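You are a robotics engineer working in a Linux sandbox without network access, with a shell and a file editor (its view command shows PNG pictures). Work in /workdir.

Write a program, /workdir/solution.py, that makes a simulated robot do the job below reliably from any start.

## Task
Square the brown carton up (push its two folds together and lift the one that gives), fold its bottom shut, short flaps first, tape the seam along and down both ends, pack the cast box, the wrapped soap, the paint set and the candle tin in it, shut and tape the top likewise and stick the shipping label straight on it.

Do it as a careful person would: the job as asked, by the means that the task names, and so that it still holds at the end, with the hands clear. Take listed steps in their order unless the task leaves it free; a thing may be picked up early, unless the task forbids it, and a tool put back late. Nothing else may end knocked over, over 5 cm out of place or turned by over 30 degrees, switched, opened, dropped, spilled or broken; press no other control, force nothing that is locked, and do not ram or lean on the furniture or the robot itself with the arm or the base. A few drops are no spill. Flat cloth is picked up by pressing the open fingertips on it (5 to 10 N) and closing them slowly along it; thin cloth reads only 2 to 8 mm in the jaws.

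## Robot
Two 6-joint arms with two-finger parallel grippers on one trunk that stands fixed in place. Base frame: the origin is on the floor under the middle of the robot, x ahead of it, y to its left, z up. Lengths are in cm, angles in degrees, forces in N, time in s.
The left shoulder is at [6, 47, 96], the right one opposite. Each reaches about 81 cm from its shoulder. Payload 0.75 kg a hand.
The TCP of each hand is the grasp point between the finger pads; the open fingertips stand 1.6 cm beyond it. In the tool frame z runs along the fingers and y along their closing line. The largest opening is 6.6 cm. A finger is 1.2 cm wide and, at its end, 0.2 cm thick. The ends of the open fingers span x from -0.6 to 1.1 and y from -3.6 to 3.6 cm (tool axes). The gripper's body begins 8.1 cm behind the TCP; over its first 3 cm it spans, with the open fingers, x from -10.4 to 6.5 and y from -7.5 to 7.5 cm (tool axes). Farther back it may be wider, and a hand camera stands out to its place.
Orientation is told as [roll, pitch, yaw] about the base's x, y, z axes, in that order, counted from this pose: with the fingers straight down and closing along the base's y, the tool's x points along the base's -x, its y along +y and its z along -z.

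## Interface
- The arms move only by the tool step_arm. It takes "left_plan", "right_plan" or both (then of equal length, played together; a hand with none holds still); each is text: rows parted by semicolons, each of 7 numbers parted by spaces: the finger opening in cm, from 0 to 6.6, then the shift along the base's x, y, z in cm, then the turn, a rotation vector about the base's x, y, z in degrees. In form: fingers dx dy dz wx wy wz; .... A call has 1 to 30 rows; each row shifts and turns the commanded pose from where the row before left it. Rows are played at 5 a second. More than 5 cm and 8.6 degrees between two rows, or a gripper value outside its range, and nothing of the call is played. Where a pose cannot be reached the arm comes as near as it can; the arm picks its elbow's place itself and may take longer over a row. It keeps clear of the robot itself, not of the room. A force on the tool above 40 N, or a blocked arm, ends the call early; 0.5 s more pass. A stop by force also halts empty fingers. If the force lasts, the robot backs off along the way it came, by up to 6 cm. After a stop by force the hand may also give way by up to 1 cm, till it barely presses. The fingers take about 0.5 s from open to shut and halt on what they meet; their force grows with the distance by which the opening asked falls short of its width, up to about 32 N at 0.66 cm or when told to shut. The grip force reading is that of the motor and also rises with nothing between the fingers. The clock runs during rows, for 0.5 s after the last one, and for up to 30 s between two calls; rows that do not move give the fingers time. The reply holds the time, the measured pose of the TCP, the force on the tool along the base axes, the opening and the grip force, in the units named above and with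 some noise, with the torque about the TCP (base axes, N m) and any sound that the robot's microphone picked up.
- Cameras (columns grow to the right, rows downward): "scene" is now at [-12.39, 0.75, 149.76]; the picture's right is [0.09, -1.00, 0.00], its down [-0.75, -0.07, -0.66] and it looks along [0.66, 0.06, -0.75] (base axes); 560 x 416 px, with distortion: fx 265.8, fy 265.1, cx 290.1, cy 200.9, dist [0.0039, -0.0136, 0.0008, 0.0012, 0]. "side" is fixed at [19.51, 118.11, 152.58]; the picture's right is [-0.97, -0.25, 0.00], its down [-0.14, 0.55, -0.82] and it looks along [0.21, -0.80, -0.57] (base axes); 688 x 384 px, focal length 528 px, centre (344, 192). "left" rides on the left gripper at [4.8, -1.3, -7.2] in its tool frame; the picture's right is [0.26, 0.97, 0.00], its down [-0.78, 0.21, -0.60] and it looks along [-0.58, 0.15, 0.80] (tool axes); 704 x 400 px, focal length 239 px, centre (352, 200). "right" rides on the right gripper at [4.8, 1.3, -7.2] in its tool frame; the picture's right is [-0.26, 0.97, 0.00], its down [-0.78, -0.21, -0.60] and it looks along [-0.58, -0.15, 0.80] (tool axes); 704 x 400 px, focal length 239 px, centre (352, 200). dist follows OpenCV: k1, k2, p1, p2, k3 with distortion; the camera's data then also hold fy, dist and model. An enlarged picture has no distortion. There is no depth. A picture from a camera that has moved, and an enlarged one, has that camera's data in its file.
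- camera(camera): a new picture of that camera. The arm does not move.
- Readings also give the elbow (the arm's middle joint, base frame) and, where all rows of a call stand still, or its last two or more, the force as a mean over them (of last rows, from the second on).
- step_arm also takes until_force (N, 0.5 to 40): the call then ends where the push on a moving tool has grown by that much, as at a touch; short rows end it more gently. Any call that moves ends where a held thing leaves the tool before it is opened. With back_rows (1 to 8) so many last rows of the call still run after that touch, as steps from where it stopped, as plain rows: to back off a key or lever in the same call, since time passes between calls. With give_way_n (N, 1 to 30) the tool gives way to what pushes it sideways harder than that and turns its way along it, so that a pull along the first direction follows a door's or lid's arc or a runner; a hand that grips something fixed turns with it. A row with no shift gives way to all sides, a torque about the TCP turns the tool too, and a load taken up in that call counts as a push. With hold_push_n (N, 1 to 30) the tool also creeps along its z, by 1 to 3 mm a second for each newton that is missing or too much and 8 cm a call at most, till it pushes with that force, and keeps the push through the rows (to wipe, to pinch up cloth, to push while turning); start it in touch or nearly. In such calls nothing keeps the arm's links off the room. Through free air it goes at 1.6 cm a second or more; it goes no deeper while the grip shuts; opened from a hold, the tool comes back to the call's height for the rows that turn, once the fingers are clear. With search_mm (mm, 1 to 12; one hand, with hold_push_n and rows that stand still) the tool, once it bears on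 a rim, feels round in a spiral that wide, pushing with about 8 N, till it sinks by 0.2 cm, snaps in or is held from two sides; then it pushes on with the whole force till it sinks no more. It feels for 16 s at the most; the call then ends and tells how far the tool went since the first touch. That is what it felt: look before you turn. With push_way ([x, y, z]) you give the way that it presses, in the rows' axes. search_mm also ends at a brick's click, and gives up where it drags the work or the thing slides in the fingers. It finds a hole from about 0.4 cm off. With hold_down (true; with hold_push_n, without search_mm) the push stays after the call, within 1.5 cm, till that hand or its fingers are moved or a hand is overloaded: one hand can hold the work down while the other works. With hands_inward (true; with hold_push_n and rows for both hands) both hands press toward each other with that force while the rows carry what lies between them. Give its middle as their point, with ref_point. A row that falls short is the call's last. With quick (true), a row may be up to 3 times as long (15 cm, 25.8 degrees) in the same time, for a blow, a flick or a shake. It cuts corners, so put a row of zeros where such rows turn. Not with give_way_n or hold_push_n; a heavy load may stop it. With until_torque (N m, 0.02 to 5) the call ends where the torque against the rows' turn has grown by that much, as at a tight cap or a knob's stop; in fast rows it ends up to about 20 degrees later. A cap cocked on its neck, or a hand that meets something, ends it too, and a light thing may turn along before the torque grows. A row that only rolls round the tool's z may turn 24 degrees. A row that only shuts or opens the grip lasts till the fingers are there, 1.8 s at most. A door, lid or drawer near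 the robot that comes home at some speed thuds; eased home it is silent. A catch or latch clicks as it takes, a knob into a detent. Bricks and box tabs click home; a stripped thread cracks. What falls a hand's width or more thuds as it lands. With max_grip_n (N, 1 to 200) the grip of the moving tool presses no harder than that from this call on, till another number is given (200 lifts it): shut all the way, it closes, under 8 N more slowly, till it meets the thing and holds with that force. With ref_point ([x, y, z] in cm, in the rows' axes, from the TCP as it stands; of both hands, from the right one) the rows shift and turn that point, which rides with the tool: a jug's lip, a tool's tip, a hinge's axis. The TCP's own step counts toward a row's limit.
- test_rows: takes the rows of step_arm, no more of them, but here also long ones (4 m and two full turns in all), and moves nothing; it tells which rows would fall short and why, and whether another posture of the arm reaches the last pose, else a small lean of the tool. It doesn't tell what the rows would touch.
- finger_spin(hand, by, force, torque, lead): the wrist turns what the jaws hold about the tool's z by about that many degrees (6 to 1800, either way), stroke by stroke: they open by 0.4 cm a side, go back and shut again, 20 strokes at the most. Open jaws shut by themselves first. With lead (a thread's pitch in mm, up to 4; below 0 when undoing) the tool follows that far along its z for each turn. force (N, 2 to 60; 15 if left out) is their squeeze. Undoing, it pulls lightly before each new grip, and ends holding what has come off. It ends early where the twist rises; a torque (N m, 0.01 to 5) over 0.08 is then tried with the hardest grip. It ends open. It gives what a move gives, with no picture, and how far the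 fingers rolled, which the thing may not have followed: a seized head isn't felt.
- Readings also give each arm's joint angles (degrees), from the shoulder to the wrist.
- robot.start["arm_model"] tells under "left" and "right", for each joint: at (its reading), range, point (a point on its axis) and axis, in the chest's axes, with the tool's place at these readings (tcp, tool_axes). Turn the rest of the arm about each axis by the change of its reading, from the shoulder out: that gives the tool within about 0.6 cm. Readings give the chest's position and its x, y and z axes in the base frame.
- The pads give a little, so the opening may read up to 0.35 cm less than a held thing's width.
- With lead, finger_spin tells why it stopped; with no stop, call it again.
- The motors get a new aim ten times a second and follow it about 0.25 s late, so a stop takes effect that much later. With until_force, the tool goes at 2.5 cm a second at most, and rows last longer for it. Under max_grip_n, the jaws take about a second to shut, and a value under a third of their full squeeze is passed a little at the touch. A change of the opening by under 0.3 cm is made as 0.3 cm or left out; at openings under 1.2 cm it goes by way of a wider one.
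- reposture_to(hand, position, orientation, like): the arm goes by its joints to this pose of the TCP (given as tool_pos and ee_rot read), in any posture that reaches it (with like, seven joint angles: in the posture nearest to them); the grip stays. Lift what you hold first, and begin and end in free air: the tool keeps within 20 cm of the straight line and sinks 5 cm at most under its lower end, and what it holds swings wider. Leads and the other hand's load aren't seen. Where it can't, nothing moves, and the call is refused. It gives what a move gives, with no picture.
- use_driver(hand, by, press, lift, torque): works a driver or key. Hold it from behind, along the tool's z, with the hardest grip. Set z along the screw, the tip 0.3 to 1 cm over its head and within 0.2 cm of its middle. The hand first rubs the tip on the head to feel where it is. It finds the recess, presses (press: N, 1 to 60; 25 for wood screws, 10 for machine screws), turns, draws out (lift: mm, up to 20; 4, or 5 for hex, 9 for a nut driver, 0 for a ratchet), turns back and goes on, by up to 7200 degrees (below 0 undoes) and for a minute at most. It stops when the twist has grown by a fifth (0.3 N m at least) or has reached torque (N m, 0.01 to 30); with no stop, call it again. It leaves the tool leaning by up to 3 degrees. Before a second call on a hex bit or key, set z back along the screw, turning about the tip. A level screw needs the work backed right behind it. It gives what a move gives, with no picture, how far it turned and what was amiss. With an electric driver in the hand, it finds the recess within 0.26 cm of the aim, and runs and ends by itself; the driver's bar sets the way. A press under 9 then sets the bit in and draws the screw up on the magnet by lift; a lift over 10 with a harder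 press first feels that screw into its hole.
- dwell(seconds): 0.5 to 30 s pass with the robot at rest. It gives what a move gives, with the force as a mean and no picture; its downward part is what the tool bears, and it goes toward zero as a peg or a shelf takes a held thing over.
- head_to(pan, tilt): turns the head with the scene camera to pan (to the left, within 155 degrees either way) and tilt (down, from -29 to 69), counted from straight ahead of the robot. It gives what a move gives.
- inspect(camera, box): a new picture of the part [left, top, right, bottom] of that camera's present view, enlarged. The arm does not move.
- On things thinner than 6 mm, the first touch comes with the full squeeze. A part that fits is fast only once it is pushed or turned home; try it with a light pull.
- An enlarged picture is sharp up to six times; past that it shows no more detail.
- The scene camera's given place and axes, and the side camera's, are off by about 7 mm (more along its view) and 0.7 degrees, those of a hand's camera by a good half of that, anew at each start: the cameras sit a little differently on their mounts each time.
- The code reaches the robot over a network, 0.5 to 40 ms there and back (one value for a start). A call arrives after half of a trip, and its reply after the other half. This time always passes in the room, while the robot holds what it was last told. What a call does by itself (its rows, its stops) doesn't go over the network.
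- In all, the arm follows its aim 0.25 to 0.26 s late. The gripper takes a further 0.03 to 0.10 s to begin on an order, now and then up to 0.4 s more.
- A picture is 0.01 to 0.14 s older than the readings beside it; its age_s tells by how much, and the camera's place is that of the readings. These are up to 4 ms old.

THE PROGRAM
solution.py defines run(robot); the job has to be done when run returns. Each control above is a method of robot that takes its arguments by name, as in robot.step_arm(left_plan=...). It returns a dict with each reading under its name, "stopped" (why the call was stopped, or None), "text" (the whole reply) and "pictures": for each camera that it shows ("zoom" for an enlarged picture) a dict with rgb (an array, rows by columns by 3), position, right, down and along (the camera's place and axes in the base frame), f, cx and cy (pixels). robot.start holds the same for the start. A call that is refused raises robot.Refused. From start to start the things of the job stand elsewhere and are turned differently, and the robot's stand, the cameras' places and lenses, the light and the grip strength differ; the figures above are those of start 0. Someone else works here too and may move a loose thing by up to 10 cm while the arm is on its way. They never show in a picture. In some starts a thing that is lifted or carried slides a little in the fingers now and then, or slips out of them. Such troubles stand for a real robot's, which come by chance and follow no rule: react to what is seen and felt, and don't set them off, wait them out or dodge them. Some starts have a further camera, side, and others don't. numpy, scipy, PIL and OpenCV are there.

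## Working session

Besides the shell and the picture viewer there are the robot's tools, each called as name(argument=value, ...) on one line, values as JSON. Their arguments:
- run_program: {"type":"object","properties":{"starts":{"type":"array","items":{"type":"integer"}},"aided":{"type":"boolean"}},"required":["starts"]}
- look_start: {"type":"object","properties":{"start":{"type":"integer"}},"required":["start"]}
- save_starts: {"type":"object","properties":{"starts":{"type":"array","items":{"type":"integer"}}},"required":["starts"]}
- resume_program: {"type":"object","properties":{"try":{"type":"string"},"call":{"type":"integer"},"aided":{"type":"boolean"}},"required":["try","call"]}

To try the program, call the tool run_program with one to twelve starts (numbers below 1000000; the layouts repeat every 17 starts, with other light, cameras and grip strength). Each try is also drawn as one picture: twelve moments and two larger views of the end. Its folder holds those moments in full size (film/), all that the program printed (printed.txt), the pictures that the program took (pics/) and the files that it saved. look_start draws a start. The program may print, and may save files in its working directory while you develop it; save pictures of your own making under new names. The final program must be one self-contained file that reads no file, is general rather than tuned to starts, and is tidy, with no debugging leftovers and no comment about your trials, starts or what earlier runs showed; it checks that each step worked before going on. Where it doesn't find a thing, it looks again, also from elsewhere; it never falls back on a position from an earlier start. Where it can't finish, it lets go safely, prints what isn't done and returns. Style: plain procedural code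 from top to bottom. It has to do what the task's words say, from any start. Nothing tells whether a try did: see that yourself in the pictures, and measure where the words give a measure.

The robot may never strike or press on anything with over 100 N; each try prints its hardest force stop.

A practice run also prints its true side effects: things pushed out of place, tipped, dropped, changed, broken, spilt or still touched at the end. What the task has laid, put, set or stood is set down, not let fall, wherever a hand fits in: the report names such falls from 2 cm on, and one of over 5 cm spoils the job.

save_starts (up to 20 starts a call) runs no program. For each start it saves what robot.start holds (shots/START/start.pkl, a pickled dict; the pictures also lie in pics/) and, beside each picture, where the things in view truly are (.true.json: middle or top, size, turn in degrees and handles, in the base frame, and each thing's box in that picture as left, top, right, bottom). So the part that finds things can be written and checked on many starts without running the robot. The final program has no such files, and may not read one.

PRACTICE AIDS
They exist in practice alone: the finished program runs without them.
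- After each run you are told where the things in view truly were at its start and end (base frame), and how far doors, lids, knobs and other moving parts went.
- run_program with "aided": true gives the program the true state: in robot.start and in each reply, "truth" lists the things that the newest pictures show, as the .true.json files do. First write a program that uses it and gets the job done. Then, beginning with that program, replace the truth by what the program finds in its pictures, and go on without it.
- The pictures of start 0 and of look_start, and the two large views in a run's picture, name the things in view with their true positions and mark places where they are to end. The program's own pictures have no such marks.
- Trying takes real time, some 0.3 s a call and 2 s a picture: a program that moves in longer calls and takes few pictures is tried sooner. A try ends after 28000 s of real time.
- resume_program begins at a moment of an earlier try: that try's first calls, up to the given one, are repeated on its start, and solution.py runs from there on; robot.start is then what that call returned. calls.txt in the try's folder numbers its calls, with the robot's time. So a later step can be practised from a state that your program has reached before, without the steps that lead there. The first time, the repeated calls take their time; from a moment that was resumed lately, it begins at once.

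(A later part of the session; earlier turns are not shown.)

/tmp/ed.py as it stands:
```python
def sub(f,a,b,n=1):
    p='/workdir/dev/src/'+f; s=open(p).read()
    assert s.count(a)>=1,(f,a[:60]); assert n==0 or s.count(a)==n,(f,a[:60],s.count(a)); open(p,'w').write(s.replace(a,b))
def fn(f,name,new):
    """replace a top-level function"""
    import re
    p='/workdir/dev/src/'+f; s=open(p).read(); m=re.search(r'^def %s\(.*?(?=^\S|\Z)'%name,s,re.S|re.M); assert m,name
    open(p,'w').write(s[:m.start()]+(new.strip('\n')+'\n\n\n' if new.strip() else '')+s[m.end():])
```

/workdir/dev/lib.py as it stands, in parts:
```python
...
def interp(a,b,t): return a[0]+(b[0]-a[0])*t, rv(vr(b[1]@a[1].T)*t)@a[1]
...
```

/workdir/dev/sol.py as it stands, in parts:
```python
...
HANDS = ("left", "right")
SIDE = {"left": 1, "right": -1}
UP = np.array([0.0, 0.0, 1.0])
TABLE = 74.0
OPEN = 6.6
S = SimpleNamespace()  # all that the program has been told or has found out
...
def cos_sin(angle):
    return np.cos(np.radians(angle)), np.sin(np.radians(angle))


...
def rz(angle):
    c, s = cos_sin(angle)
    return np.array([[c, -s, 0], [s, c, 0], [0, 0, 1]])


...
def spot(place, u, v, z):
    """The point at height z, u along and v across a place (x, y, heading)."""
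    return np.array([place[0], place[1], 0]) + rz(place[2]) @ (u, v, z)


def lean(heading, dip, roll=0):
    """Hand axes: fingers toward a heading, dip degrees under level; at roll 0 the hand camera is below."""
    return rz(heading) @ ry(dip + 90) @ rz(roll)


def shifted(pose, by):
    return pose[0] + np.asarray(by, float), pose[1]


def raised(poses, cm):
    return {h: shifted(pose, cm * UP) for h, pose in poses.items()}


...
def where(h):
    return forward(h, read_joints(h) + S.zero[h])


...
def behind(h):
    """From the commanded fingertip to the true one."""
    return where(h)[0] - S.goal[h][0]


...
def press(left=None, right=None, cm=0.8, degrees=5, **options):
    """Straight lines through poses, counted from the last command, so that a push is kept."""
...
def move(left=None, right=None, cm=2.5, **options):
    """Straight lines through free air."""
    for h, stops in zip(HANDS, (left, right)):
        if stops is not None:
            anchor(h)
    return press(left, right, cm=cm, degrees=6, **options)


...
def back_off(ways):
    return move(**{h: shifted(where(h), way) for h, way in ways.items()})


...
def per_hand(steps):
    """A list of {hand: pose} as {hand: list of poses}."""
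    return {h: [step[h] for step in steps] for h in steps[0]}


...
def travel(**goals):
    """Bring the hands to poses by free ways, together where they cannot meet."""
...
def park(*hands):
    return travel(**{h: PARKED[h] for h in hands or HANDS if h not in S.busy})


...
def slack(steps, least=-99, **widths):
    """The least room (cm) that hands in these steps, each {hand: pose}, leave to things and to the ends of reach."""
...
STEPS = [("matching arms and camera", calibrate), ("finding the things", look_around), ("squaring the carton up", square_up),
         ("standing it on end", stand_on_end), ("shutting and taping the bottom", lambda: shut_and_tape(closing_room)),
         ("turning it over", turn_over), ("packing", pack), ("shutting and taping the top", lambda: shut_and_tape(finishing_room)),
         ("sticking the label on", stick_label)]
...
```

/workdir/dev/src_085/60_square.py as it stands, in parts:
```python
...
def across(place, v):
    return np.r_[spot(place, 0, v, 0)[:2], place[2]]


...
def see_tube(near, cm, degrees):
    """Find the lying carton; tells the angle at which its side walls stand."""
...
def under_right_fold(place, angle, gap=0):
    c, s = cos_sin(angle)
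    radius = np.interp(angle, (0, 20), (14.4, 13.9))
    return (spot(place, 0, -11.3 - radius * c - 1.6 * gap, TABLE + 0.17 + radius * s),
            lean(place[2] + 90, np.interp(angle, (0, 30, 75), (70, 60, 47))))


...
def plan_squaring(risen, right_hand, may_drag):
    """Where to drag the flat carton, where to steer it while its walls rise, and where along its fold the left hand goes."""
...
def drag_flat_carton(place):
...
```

run_program(starts=[222,224,231,233,214], aided=true)

```text
start 222: the program ran to its end; ended at 57 s after 38 calls; force stops 0; side effects: none; picture: runs/086_start222/film.png
truly, at the start (base frame, cm): brown carton middle [32.7, -12.4, 74.2], turned -61.0 degrees; cast box middle [27.0, 10.8, 75.5], turned -88.0 degrees; brown carton inside top [29.1, -14.4, 81.8], turned -61.0 degrees; wrapped soap middle [37.3, 16.9, 75.3], turned 11.0 degrees; paint set middle [26.4, -44.4, 75.6], turned -85.0 degrees; candle tin middle [26.5, 32.8, 75.8], turned 105.0 degrees; shipping label middle [53.3, 16.7, 81.5], turned -76.0 degrees; brown carton back wall middle [40.0, -25.5, 75.1], turned to 178.0 degrees (shut 90.0, open 0.0); red tape gun middle [48.2, -49.1, 76.9], turned 18.0 degrees; brown carton back top flap middle [47.6, -21.3, 75.1], turned to 0.0 degrees (shut 90.0, open 0.0); brown carton left top flap middle [38.2, -5.3, 74.8], turned to 0.0 degrees (shut 90.0, open 0.0); brown carton back bottom flap middle [32.5, -29.7, 75.1], turned to 0.0 degrees (shut 90.0, open 0.0); brown carton left wall middle [31.0, -9.3, 74.8], turned to 2.0 degrees (shut 90.0, open 0.0); brown carton front top flap middle [40.3, -8.2, 74.2], turned to 0.0 degrees (shut 90.0, open 0.0); label feeder middle [55.8, 17.3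, 77.7], turned -76.0 degrees; brown carton left bottom flap middle [23.8, -13.3, 74.8], turned to 0.0 degrees (shut 90.0, open 0.0)
truly, at the end (base frame, cm): brown carton middle [32.2, -12.3, 74.2], turned -62.0 degrees; cast box middle [27.0, 10.8, 75.5], turned -88.0 degrees; brown carton inside top [28.5, -14.3, 81.8], turned -62.0 degrees; wrapped soap middle [37.3, 16.9, 75.3], turned 11.0 degrees; paint set middle [26.4, -44.4, 75.6], turned -85.0 degrees; candle tin middle [26.5, 32.8, 75.8], turned 105.0 degrees; shipping label middle [53.3, 16.7, 81.5], turned -76.0 degrees; brown carton left wall middle [30.6, -9.2, 74.8], turned to 2.0 degrees (shut 90.0, open 0.0); brown carton right wall middle [40.8, -28.7, 74.4], turned to 2.0 degrees (shut 90.0, open 0.0); brown carton left top flap middle [37.9, -5.4, 74.8], turned to 0.0 degrees (shut 90.0, open 0.0); brown carton right top flap middle [48.1, -24.9, 74.4], turned to -0.1 degrees (shut 90.0, open 0.0); red tape gun middle [48.2, -49.1, 76.9], turned 18.0 degrees; brown carton back wall middle [39.1, -25.6, 75.1], turned to 178.0 degrees (shut 90.0, open 0.0); brown carton left bottom flap middle [23.3, -13.0, 74.8], turned to 0.0 degrees (shut 90.0, open 0.0); brown carton right bottom flap middle [33.5, -32.5, 74.4], turned to -0.0 degrees (shut 90.0, open 0.0); brown carton front top flap middle [39.8, -8.3, 74.2], turned to 0.0 degrees (shut 90.0, open 0.0)
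truly, parts that move: brown carton back wall turns from 90 (shut) to 0 (open) degrees: 178 at the start, 178 to 178 on the way, 178 at the end; brown carton back top flap turns from 90 (shut) to 0 (open) degrees: 0 at the start, 0 to 0 on the way, 0 at the end; brown carton left top flap turns from 90 (shut) to 0 (open) degrees: 0 at the start, 0 to 0 on the way, 0 at the end; brown carton back bottom flap turns from 90 (shut) to 0 (open) degrees: 0 at the start, 0 to 0 on the way, 0 at the end; brown carton left wall turns from 90 (shut) to 0 (open) degrees: 2 at the start, 2 to 2 on the way, 2 at the end; brown carton front top flap turns from 90 (shut) to 0 (open) degrees: 0 at the start, 0 to 0 on the way, 0 at the end; brown carton left bottom flap turns from 90 (shut) to 0 (open) degrees: 0 at the start, 0 to 0 on the way, 0 at the end; brown carton front bottom flap turns from 90 (shut) to 0 (open) degrees: 0 at the start, 0 to 0.1 on the way, 0.1 at the end

start 224: the program ran to its end; ended at 76 s after 46 calls; force stops 0; side effects: none; picture: runs/086_start224/film.png
truly, at the start (base frame, cm): brown carton middle [39.5, -15.3, 74.2], turned -64.0 degrees; cast box middle [30.8, 26.5, 75.5], turned 46.0 degrees; brown carton inside top [35.7, -17.2, 81.8], turned -64.0 degrees; wrapped soap middle [28.6, 10.8, 75.3], turned -73.0 degrees; paint set middle [23.4, -33.4, 75.6], turned -103.0 degrees; candle tin middle [41.3, 27.5, 75.8], turned -148.0 degrees; shipping label middle [40.7, 11.0, 81.5], turned -126.0 degrees; label feeder middle [42.8, 9.5, 77.7], turned -126.0 degrees; brown carton front bottom flap middle [31.7, -19.1, 74.2], turned to 0.0 degrees (shut 90.0, open 0.0); brown carton left bottom flap middle [30.5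, -15.7, 74.8], turned to 0.0 degrees (shut 90.0, open 0.0); brown carton left wall middle [37.9, -12.2, 74.8], turned to 2.0 degrees (shut 90.0, open 0.0); brown carton back bottom flap middle [38.2, -32.6, 75.1], turned to 0.0 degrees (shut 90.0, open 0.0); brown carton back wall middle [46.0, -28.8, 75.1], turned to 178.0 degrees (shut 90.0, open 0.0); brown carton right bottom flap middle [40.1, -35.6, 74.4], turned to -0.0 degrees (shut 90.0, open 0.0); brown carton left top flap middle [45.4, -8.6, 74.8], turned to 0.0 degrees (shut 90.0, open 0.0); brown carton front top flap middle [47.2, -11.6, 74.2], turned to 0.0 degrees (shut 90.0, open 0.0)
truly, at the end (base frame, cm): brown carton middle [35.1, -13.0, 74.2], turned -66.0 degrees; cast box middle [30.8, 26.5, 75.5], turned 46.0 degrees; brown carton inside top [31.3, -14.8, 81.8], turned -66.0 degrees; wrapped soap middle [28.6, 10.8, 75.3], turned -73.0 degrees; paint set middle [23.4, -33.4, 75.6], turned -103.0 degrees; candle tin middle [41.3, 27.5, 75.8], turned -148.0 degrees; shipping label middle [40.7, 11.0, 81.5], turned -126.0 degrees; brown carton left wall middle [33.6, -9.8, 75.6], turned to 7.6 degrees (shut 90.0, open 0.0); brown carton right wall middle [42.7, -29.9, 75.2], turned to 7.6 degrees (shut 90.0, open 0.0); brown carton left bottom flap middle [26.1, -13.1, 75.6], turned to 0.0 degrees (shut 90.0, open 0.0); brown carton right bottom flap middle [35.2, -33.2, 75.2], turned to 0.0 degrees (shut 90.0, open 0.0); brown carton back wall middle [41.2, -26.6, 76.6], turned to 172.4 degrees (shut 90.0, open 0.0); brown carton left top flap middle [41.1, -6.4, 75.6], turned to 0.0 degrees (shut 90.0, open 0.0); brown carton front bottom flap middle [27.2, -16.6, 74.2], turned to 0.1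 degrees (shut 90.0, open 0.0); red tape gun middle [45.0, -54.9, 76.9], turned 34.0 degrees; brown carton back top flap middle [49.1, -23.0, 76.6], turned to 0.0 degrees (shut 90.0, open 0.0)
truly, parts that move: brown carton front bottom flap turns from 90 (shut) to 0 (open) degrees: 0 at the start, 0 to 0.1 on the way, 0.1 at the end; brown carton left bottom flap turns from 90 (shut) to 0 (open) degrees: 0 at the start, 0 to 0 on the way, 0 at the end; brown carton left wall turns from 90 (shut) to 0 (open) degrees: 2 at the start, 2 to 35.1 on the way, 7.6 at the end; brown carton back bottom flap turns from 90 (shut) to 0 (open) degrees: 0 at the start, 0 to 0 on the way, 0 at the end; brown carton back wall turns from 90 (shut) to 0 (open) degrees: 178 at the start, 144.9 to 178 on the way, 172.4 at the end; brown carton right bottom flap turns from 90 (shut) to 0 (open) degrees: -0 at the start, -0 to -0 on the way, 0 at the end; brown carton left top flap turns from 90 (shut) to 0 (open) degrees: 0 at the start, 0 to 0 on the way, 0 at the end; brown carton front top flap turns from 90 (shut) to 0 (open) degrees: 0 at the start, 0 to 0.3 on the way, 0.3 at the end

start 231: the program ran to its end; ended at 56 s after 38 calls; force stops 0; side effects: none; picture: runs/086_start231/film.png
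truly, at the start (base frame, cm): brown carton middle [29.0, -16.5, 74.2], turned -68.0 degrees; cast box middle [30.4, 16.9, 75.5], turned -149.0 degrees; brown carton inside top [25.1, -18.1, 81.8], turned -68.0 degrees; wrapped soap middle [34.8, 6.1, 75.3], turned 45.0 degrees; paint set middle [22.0, -46.4, 75.6], turned -85.0 degrees; candle tin middle [38.5, 31.1, 75.8], turned 73.0 degrees; shipping label middle [49.3, 10.4, 81.5], turned -72.0 degrees; brown carton back top flap middle [42.7, -27.1, 75.1], turned to 0.0 degrees (shut 90.0, open 0.0); brown carton left top flap middle [35.3, -10.1, 74.8], turned to 0.0 degrees (shut 90.0, open 0.0); brown carton back wall middle [34.7, -30.4, 75.1], turned to 178.0 degrees (shut 90.0, open 0.0); label feeder middle [51.8, 11.2, 77.7], turned -72.0 degrees; brown carton front top flap middle [37.0, -13.2, 74.2], turned to 0.0 degrees (shut 90.0, open 0.0); brown carton left wall middle [27.7, -13.3, 74.8], turned to 2.0 degrees (shut 90.0, open 0.0); brown carton back bottom flap middle [26.7, -33.6, 75.1], turned to 0.0 degrees (shut 90.0, open 0.0); leaflet middle [69.1, -23.7, 87.3], turned -94.0 degrees; brown carton left bottom flap middle [20.0, -16.4, 74.8], turned to 0.0 degrees (shut 90.0, open 0.0)
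truly, at the end (base frame, cm): brown carton middle [28.8, -16.5, 74.2], turned -70.0 degrees; cast box middle [30.4, 16.9, 75.5], turned -149.0 degrees; brown carton inside top [24.9, -18.0, 81.9], turned -70.0 degrees; wrapped soap middle [34.8, 6.1, 75.3], turned 45.0 degrees; paint set middle [22.0, -46.4, 75.6], turned -85.0 degrees; candle tin middle [38.5, 31.1, 75.8], turned 73.0 degrees; shipping label middle [49.3, 10.4, 81.5], turned -72.0 degrees; brown carton right wall middle [35.2, -33.9, 74.4], turned to 2.0 degrees (shut 90.0, open 0.0); brown carton left wall middle [27.6, -13.2, 74.8], turned to 2.0 degrees (shut 90.0, open 0.0); brown carton left top flap middle [35.3, -10.4, 74.8], turned to 0.0 degrees (shut 90.0, open 0.0); brown carton right top flap middle [43.0, -31.0, 74.4], turned to 0.1 degrees (shut 90.0, open 0.0); brown carton back wall middle [34.0, -30.6, 75.1], turned to 178.0 degrees (shut 90.0, open 0.0); brown carton right bottom flap middle [27.5, -36.7, 74.5], turned to -0.0 degrees (shut 90.0, open 0.0); brown carton front top flap middle [36.9, -13.5, 74.2], turned to 0.1 degrees (shut 90.0, open 0.0); brown carton left bottom flap middle [19.9, -16.1, 74.8], turned to 0.6 degrees (shut 90.0, open 0.0); brown carton back top flap middle [42.1, -27.6, 75.1], turned to 0.0 degrees (shut 90.0, open 0.0)
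truly, parts that move: brown carton back top flap turns from 90 (shut) to 0 (open) degrees: 0 at the start, 0 to 0 on the way, 0 at the end; brown carton left top flap turns from 90 (shut) to 0 (open) degrees: 0 at the start, 0 to 0 on the way, 0 at the end; brown carton back wall turns from 90 (shut) to 0 (open) degrees: 178 at the start, 178 to 178 on the way, 178 at the end; brown carton front top flap turns from 90 (shut) to 0 (open) degrees: 0 at the start, 0 to 0.1 on the way, 0.1 at the end; brown carton left wall turns from 90 (shut) to 0 (open) degrees: 2 at the start, 2 to 2 on the way, 2 at the end; brown carton back bottom flap turns from 90 (shut) to 0 (open) degrees: 0 at the start, 0 to 0 on the way, 0 at the end; brown carton left bottom flap turns from 90 (shut) to 0 (open) degrees: 0 at the start, 0 to 1.9 on the way, 0.6 at the end; brown carton front bottom flap turns from 90 (shut) to 0 (open) degrees: 0 at the start, -1.6 to 0 on the way, -0.3 at the end

start 233: the program ran to its end; ended at 80 s after 54 calls; force stops 0; side effects: none; picture: runs/086_start233/film.png
truly, at the start (base frame, cm): brown carton middle [35.4, -4.7, 74.2], turned -70.0 degrees; cast box middle [30.7, 17.3, 75.5], turned 102.0 degrees; brown carton inside top [31.4, -6.2, 81.8], turned -70.0 degrees; wrapped soap middle [39.7, 15.3, 75.3], turned -71.0 degrees; paint set middle [27.2, -38.6, 75.6], turned -92.0 degrees; candle tin middle [54.2, 14.5, 75.8], turned -126.0 degrees; shipping label middle [37.6, 32.4, 81.5], turned -91.0 degrees; brown carton left bottom flap middle [26.4, -4.3, 74.8], turned to 0.0 degrees (shut 90.0, open 0.0); brown carton front bottom flap middle [27.3, -7.7, 74.2], turned to 0.0 degrees (shut 90.0, open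 0.0); label feeder middle [40.2, 32.3, 77.7], turned -91.0 degrees; brown carton left wall middle [34.2, -1.4, 74.8], turned to 2.0 degrees (shut 90.0, open 0.0); brown carton left top flap middle [41.9, 1.4, 74.8], turned to 0.0 degrees (shut 90.0, open 0.0); brown carton back bottom flap middle [32.4, -21.8, 75.1], turned to 0.0 degrees (shut 90.0, open 0.0); brown carton back wall middle [40.5, -18.8, 75.1], turned to 178.0 degrees (shut 90.0, open 0.0); brown carton front top flap middle [43.5, -1.8, 74.2], turned to 0.0 degrees (shut 90.0, open 0.0); brown carton back top flap middle [48.6, -15.8, 75.1], turned to 0.0 degrees (shut 90.0, open 0.0)
truly, at the end (base frame, cm): brown carton middle [33.8, 0.0, 74.2], turned -72.0 degrees; cast box middle [30.7, 17.3, 75.5], turned 102.0 degrees; brown carton inside top [29.8, -1.3, 81.8], turned -72.0 degrees; wrapped soap middle [39.3, 17.2, 75.3], turned -72.0 degrees; paint set middle [27.2, -38.6, 75.6], turned -92.0 degrees; candle tin middle [54.2, 14.5, 75.8], turned -126.0 degrees; shipping label middle [37.6, 32.4, 81.5], turned -91.0 degrees; brown carton left wall middle [32.7, 3.4, 75.0], turned to 3.6 degrees (shut 90.0, open 0.0); brown carton left top flap middle [40.6, 6.0, 75.0], turned to -0.0 degrees (shut 90.0, open 0.0); brown carton left bottom flap middle [24.9, 0.8, 75.0], turned to -0.1 degrees (shut 90.0, open 0.0); brown carton right wall middle [39.6, -17.6, 74.6], turned to 3.6 degrees (shut 90.0, open 0.0); brown carton front top flap middle [42.0, 2.7, 74.2], turned to 0.1 degrees (shut 90.0, open 0.0); brown carton front bottom flap middle [25.6, -2.6, 74.2], turned to 0.5 degrees (shut 90.0, open 0.0); brown carton right top flap middle [47.4, -15.0, 74.6], turned to -0.0 degrees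 (shut 90.0, open 0.0); brown carton right bottom flap middle [31.7, -20.1, 74.6], turned to 0.1 degrees (shut 90.0, open 0.0); brown carton back wall middle [38.5, -14.2, 75.5], turned to 176.4 degrees (shut 90.0, open 0.0)
truly, parts that move: brown carton left bottom flap turns from 90 (shut) to 0 (open) degrees: 0 at the start, -0.1 to 0 on the way, -0.1 at the end; brown carton front bottom flap turns from 90 (shut) to 0 (open) degrees: 0 at the start, 0 to 1 on the way, 0.5 at the end; brown carton left wall turns from 90 (shut) to 0 (open) degrees: 2 at the start, 2 to 33.3 on the way, 3.6 at the end; brown carton left top flap turns from 90 (shut) to 0 (open) degrees: 0 at the start, 0 to 0 on the way, -0 at the end; brown carton back bottom flap turns from 90 (shut) to 0 (open) degrees: 0 at the start, 0 to 0 on the way, 0 at the end; brown carton back wall turns from 90 (shut) to 0 (open) degrees: 178 at the start, 146.7 to 178 on the way, 176.4 at the end; brown carton front top flap turns from 90 (shut) to 0 (open) degrees: 0 at the start, 0 to 0.1 on the way, 0.1 at the end; brown carton back top flap turns from 90 (shut) to 0 (open) degrees: 0 at the start, 0 to 0 on the way, 0 at the end

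start 214: the program ran to its end; ended at 70 s after 46 calls; force stops 0; side effects: none; picture: runs/086_start214/film.png
truly, at the start (base frame, cm): cast box middle [30.4, 16.9, 75.5], turned -149.0 degrees; brown carton inside top [25.1, -18.1, 81.8], turned -68.0 degrees; wrapped soap middle [34.8, 6.1, 75.3], turned 45.0 degrees; paint set middle [22.0, -46.4, 75.6], turned -85.0 degrees; candle tin middle [38.5, 31.1, 75.8], turned 73.0 degrees; shipping label middle [49.3, 10.4, 81.5], turned -72.0 degrees; brown carton right top flap middle [43.6, -30.5, 74.4], turned to -0.0 degrees (shut 90.0, open 0.0); brown carton right wall middle [36.0, -33.7, 74.4], turned to 2.0 degrees (shut 90.0, open 0.0); brown carton back top flap middle [42.7, -27.1, 75.1], turned to 0.0 degrees (shut 90.0, open 0.0); brown carton back wall middle [34.7, -30.4, 75.1], turned to 178.0 degrees (shut 90.0, open 0.0); brown carton left top flap middle [35.3, -10.1, 74.8], turned to 0.0 degrees (shut 90.0, open 0.0); label feeder middle [51.8, 11.2, 77.7], turned -72.0 degrees; red tape gun middle [45.9, -56.7, 76.9], turned 14.0 degrees; brown carton right bottom flap middle [28.4, -36.7, 74.4], turned to -0.0 degrees (shut 90.0, open 0.0); brown carton back bottom flap middle [26.7, -33.6, 75.1], turned to 0.0 degrees (shut 90.0, open 0.0); brown carton front top flap middle [37.0, -13.2, 74.2], turned to 0.0 degrees (shut 90.0, open 0.0)
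truly, at the end (base frame, cm): brown carton middle [30.9, -18.5, 74.2], turned -67.0 degrees; cast box middle [30.4, 16.9, 75.5], turned -149.0 degrees; brown carton inside top [27.1, -20.2, 81.8], turned -67.0 degrees; wrapped soap middle [34.8, 6.1, 75.3], turned 45.0 degrees; paint set middle [22.0, -46.4, 75.6], turned -85.0 degrees; candle tin middle [38.5, 31.1, 75.8], turned 73.0 degrees; shipping label middle [49.3, 10.4, 81.5], turned -72.0 degrees; brown carton left wall middle [29.5, -15.2, 75.5], turned to 7.3 degrees (shut 90.0, open 0.0); brown carton right wall middle [38.2, -35.5, 75.1], turned to 7.3 degrees (shut 90.0, open 0.0); brown carton left top flap middle [37.1, -12.0, 75.5], turned to 0.0 degrees (shut 90.0, open 0.0); brown carton right top flap middle [45.8, -32.3, 75.1], turned to 0.0 degrees (shut 90.0, open 0.0); brown carton right bottom flap middle [30.6, -38.7, 75.1], turned to 0.0 degrees (shut 90.0, open 0.0); brown carton back wall middle [36.8, -32.2, 76.5], turned to 172.7 degrees (shut 90.0, open 0.0); brown carton left bottom flap middle [22.0, -18.5, 75.5], turned to 0.6 degrees (shut 90.0, open 0.0); red tape gun middle [45.9, -56.7, 76.9], turned 14.0 degrees; brown carton front top flap middle [38.9, -15.2, 74.2], turned to 0.2 degrees (shut 90.0, open 0.0)
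truly, parts that move: brown carton right top flap turns from 90 (shut) to 0 (open) degrees: -0 at the start, -0 to -0 on the way, 0 at the end; brown carton right wall turns from 90 (shut) to 0 (open) degrees: 2 at the start, 2 to 29.3 on the way, 7.3 at the end; brown carton back top flap turns from 90 (shut) to 0 (open) degrees: 0 at the start, 0 to 0 on the way, 0 at the end; brown carton back wall turns from 90 (shut) to 0 (open) degrees: 178 at the start, 150.7 to 178 on the way, 172.7 at the end; brown carton left top flap turns from 90 (shut) to 0 (open) degrees: 0 at the start, 0 to 0 on the way, 0 at the end; brown carton right bottom flap turns from 90 (shut) to 0 (open) degrees: -0 at the start, -0 to -0 on the way, 0 at the end; brown carton back bottom flap turns from 90 (shut) to 0 (open) degrees: 0 at the start, 0 to 0 on the way, 0 at the end; brown carton front top flap turns from 90 (shut) to 0 (open) degrees: 0 at the start, 0 to 0.2 on the way, 0.2 at the end
```

```bash
cd /workdir; for s in 222 224 231 233 214; do echo "-- $s"; ./lgs 086_start$s 2 2 "chose\|tube" 190; done
```

```text
-- 222
 30 == 2 experiment t=36 wall=72
 31 skip 60 0 68
 31 skip 52 0 68
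 31 skip 60 0.15 68
 31 skip 46 0 68
 31 skip 60 0.3 68
 31 skip 52 0.15 68
 31 skip 52 0 41
 34 down l e(0.1,-0.1,0.4) F(-2,3,4) w0.0 r e(-0.0,0.0,0.2) F(-7,-2,7) | (32.7,-12.4,74.2) -61 0
 36 in l(28.5,-1.4,74.8) e(-0.0,0.1,0.2) F(-7,11,6) w0.0 r(45.8,-35.0,74.3) e(0.1,-0.6,-0.3) F(10,-3,-4) | (32.6,-12.3,74.2) -61 0
 37 TOP 70 0.35 68 l e(-0.1,0.2,0.1) F(-8,16,13) w0.0 r e(1.4,-2.1,-0.0) F(13,-13,-0) | (32.2,-12.1,76.6) -62 13
 38 skip 60 0 68
 38 skip 40 0 68
 38 == END t=57 wall=104 | (32.2,-12.3,74.2) -62 0
-- 224
 30 == 2 experiment t=34 wall=67
 34 on r e(-0.2,-0.1,0.6) F(-2,-2,16) | (39.5,-15.3,74.2) -64 0
 35 dragged r e(1.1,-0.0,0.6) F(8,-2,11) | (35.7,-13.2,74.4) -64 1
 39 skip 60 0 68
 39 skip 52 0 68
 39 skip 60 0.15 68
 39 skip 46 0 68
 39 skip 60 0.3 68
 39 skip 52 0.15 68
 39 skip 52 0 41
 42 down l e(-0.1,-0.2,0.5) F(-3,9,9) w0.0 r e(-0.4,-0.0,0.2) F(-10,-2,8) | (35.1,-13.1,74.2) -65 0
 44 in l(27.9,-3.4,74.4) e(-0.2,0.2,-0.2) F(-7,12,4) w0.0 r(45.6,-37.0,74.2) e(-0.2,-0.7,-0.4) F(9,-5,-3) | (35.1,-12.9,74.2) -65 0
 45 TOP 70 0.35 68 l e(-0.2,0.2,-0.2) F(-6,14,6) w0.0 r e(0.4,-1.0,-0.1) F(9,-8,0) lw=35 | (35.1,-13.1,74.2) -66 0
 46 skip 60 0 68
 46 skip 40 0 68
 46 == END t=76 wall=136 lw=8 | (35.1,-13.0,74.2) -66 0
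-- 231
 30 == 2 experiment t=34 wall=68
 31 skip 60 0 68
 31 skip 52 0 68
 31 skip 60 0.15 68
 31 skip 46 0 68
 31 skip 60 0.3 68
 31 skip 52 0.15 68
 31 skip 52 0 41
 34 down l e(0.1,-0.0,0.3) F(-6,13,11) w0.0 r e(0.2,-0.2,0.3) F(-7,-2,10) | (29.0,-16.5,74.2) -68 0
 36 in l(27.4,-4.9,74.2) e(-0.2,0.1,-0.2) F(-6,15,7) w0.0 r(38.1,-41.4,74.6) e(0.1,-0.6,-0.2) F(6,-7,-3) | (28.9,-16.5,74.2) -69 0
 37 TOP 70 0.35 68 l e(-0.2,0.1,-0.2) F(-6,17,12) w0.0 r e(0.8,-2.5,-0.1) F(7,-22,0) | (28.6,-16.3,76.6) -70 13
 38 skip 60 0 68
 38 skip 40 0 68
 38 == END t=56 wall=107 | (28.8,-16.5,74.2) -70 0
-- 233
 30 == 2 experiment t=34 wall=65
 34 down l e(-0.1,-0.3,0.4) F(-6,11,13) w0.0 r e(-0.0,0.1,0.4) F(-8,-4,12) | (35.4,-4.7,74.2) -70 0
 36 in l(33.1,6.4,74.3) e(-0.1,0.1,-0.3) F(-7,10,4) w0.0 r(44.7,-29.7,74.4) e(0.1,-0.7,-0.2) F(7,-5,-0) | (35.4,-4.7,74.2) -71 0
 37 TOP 60 0.00 68 l e(-0.1,0.1,-0.3) F(-6,12,7) w0.0 r e(0.8,-1.2,-0.3) F(1,-10,1) lw=33 | (35.3,-4.8,74.3) -71 1
 40 down l e(0.3,-0.3,0.8) F(-3,3,3) w0.0 r e(-0.0,-0.0,0.4) F(-8,-2,12) lw=7 | (35.2,-4.8,74.2) -72 0
 44 in l(33.7,5.2,75.4) e(0.1,-0.3,0.6) F(-5,5,1) w0.0 r(42.9,-28.9,74.5) e(-0.3,-0.2,-0.2) F(6,-1,-2) lw=8 | (35.0,-4.1,74.2) -72 0
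 45 TOP 52 0.00 68 l e(0.3,-0.3,0.9) F(2,-3,4) w0.0 r e(0.2,-0.7,-0.4) F(0,-6,-4) lw=10 | (34.8,-2.9,76.4) -72 12
 48 down l e(0.1,-0.1,0.6) F(-3,3,4) w0.0 r e(-0.1,0.0,0.4) F(-7,-4,12) lw=4 | (34.5,-2.3,74.2) -72 0
 52 in l(33.2,7.7,75.5) e(0.3,-0.3,0.6) F(-3,5,1) w0.0 r(42.2,-26.4,74.5) e(-0.4,-0.2,-0.3) F(6,0,-3) lw=4 | (34.2,-1.2,74.2) -72 0
 53 TOP 60 0.15 68 l e(0.3,-0.2,0.9) F(4,-2,5) w0.0 r e(0.5,-0.9,-0.5) F(1,-8,-3) lw=8 | (34.2,-0.1,76.2) -71 11
 54 skip 46 0 68
 54 skip 60 0.3 68
 54 skip 52 0.15 68
 54 skip 52 0 41
 54 skip 70 0.35 68
 54 skip 60 0 68
 54 skip 40 0 68
 54 == END t=80 wall=150 lw=4 | (33.8,0.0,74.2) -72 0
-- 214
 30 == 2 experiment t=35 wall=68
 34 on r e(0.1,-0.0,0.6) F(-4,-3,25) | (29.0,-16.5,74.2) -68 0
 35 dragged r e(0.1,0.8,0.7) F(-10,0,16) | (30.8,-18.1,74.5) -65 2
 39 skip 60 0 68
 39 skip 52 0 68
 39 skip 60 0.15 68
 39 skip 46 0 68
 39 skip 60 0.3 68
 39 skip 52 0.15 68
 39 skip 52 0 41
 42 down l e(-0.1,-0.3,0.3) F(-2,4,6) w0.0 r e(-0.4,-0.0,0.3) F(-11,1,12) | (31.0,-18.6,74.2) -66 0
 44 in l(26.9,-8.0,74.5) e(-0.3,0.1,0.0) F(-6,16,7) w0.0 r(40.7,-43.3,74.7) e(-0.2,-0.7,-0.1) F(9,-7,-3) | (30.9,-18.6,74.2) -67 0
 45 TOP 70 0.35 68 l e(-0.3,0.3,-0.2) F(-6,16,8) w0.0 r e(0.4,-1.4,-0.0) F(10,-9,-2) lw=29 rw=29 | (30.9,-18.5,74.6) -67 2
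 46 skip 60 0 68
 46 skip 40 0 68
 46 == END t=70 wall=128 lw=7 rw=7 | (30.9,-18.5,74.2) -67 0
```

```bash
cd /workdir; cd dev; python3 - <<'E'
from ed import *
sub('60_square.py','''TABLE + 0.17 + radius * s),
            lean(place[2] + 90, np.interp(angle, (0, 30, 75), (70, 60, 47))))''','''TABLE + 0.3 + radius * s),
            lean(place[2] + 90, np.interp(angle, (30, 75), (60, 47))))''')
E
cd ..; cat > dev/x1.py <<'E'

def experiment():
    import os
    near, cm, degrees, drags = (np.mean(S.table_x) - 4, -3, 10), 18, 40, 0
    for _ in range(3):
        angle = see_tube(near, cm, degrees)
        near, tube, u = plan_squaring(0, under_right_fold, drags < 2)
        if near is S.carton: break
        drag_flat_carton(near); drags += 1
        back_off({h: rz(near[2]) @ (0, 2 * SIDE[h], 4) for h in HANDS if where(h)[0][2] < 92}); park(); cm, degrees = 13, 30
    def tr():
        t = D.truth['brown carton']; return np.r_[t['centre'][:2], t['yaw'] + 90]
    bias = S.carton - tr(); first = True
    for rh, ld, roll in ((.27,68,0),(.27,60,0),(.5,68,0),(.1,68,0),(.27,60,90),(.5,60,90)):
        place = tr() + bias
        def left(at):
            return spot(at, u, 11.4, TABLE + (0.2 if roll else 0.6) * cos_sin(ld)[0]), lean(min(at[2] - 90, -92), ld, roll)
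        met = across(place, 0.8)
        start = {"left": left(met), "right": under_right_fold(place, 0, 1)}
        if slack([start], left=0) < 0: log('skip', rh, ld, roll); continue
        S.width.update(left=0, right=OPEN)
        if first or roll: travel(**raised(start, 6)); first = False
        move(**raised(start, 1.2)); press(**raised(start, -0.45), cm=0.35)
        st(' down', pos=True)
        floor = {h: where(h)[0][2] - start[h][0][2] for h in HANDS}
        up = {"left": floor["left"] - 0.15, "right": floor["right"] + rh}
        leftward, squeeze = rz(place[2])[:, 1], 0
        press(shifted(start['left'], up['left'] * UP), [shifted(start['right'], up['right'] * UP), shifted(under_right_fold(place, 0, 0.4), up['right'] * UP)], cm=0.5)
        st(' near', pos=True)
        up['right'] -= behind('right')[2]
        def hands(angle):
            return {"left": shifted(left(met), up["left"] * UP),
                    "right": shifted(under_right_fold(met, angle), up["right"] * UP + squeeze * max(0, 1 - angle / 56) * leftward)}
        for _ in range(3):
            press(**hands(0), cm=0.5)
            lack = 0.8 - (behind("left") - behind("right")) @ leftward
            st(' in', pos=True)
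            if lack < 0.2: break
            squeeze += min(1.3 * lack, 0.8)
        arc = [hands(a) for a in np.linspace(0, 36, 7)]
        press(**per_hand(arc), cm=1.1, degrees=4)
        st('TOP %.2f %d %d' % (rh, ld, roll))
        if D.truth['brown carton']['tilt'] < 3: break
        press(**per_hand(arc[:0:-1] + [raised({'left': start['left'], 'right': under_right_fold(met, 0, 1)}, 1.2)]), cm=1.3, degrees=4)
STEPS[2] = ('experiment', experiment)
E
./build -u 2 -x dev/x1.py
```

```text
(no output)
```

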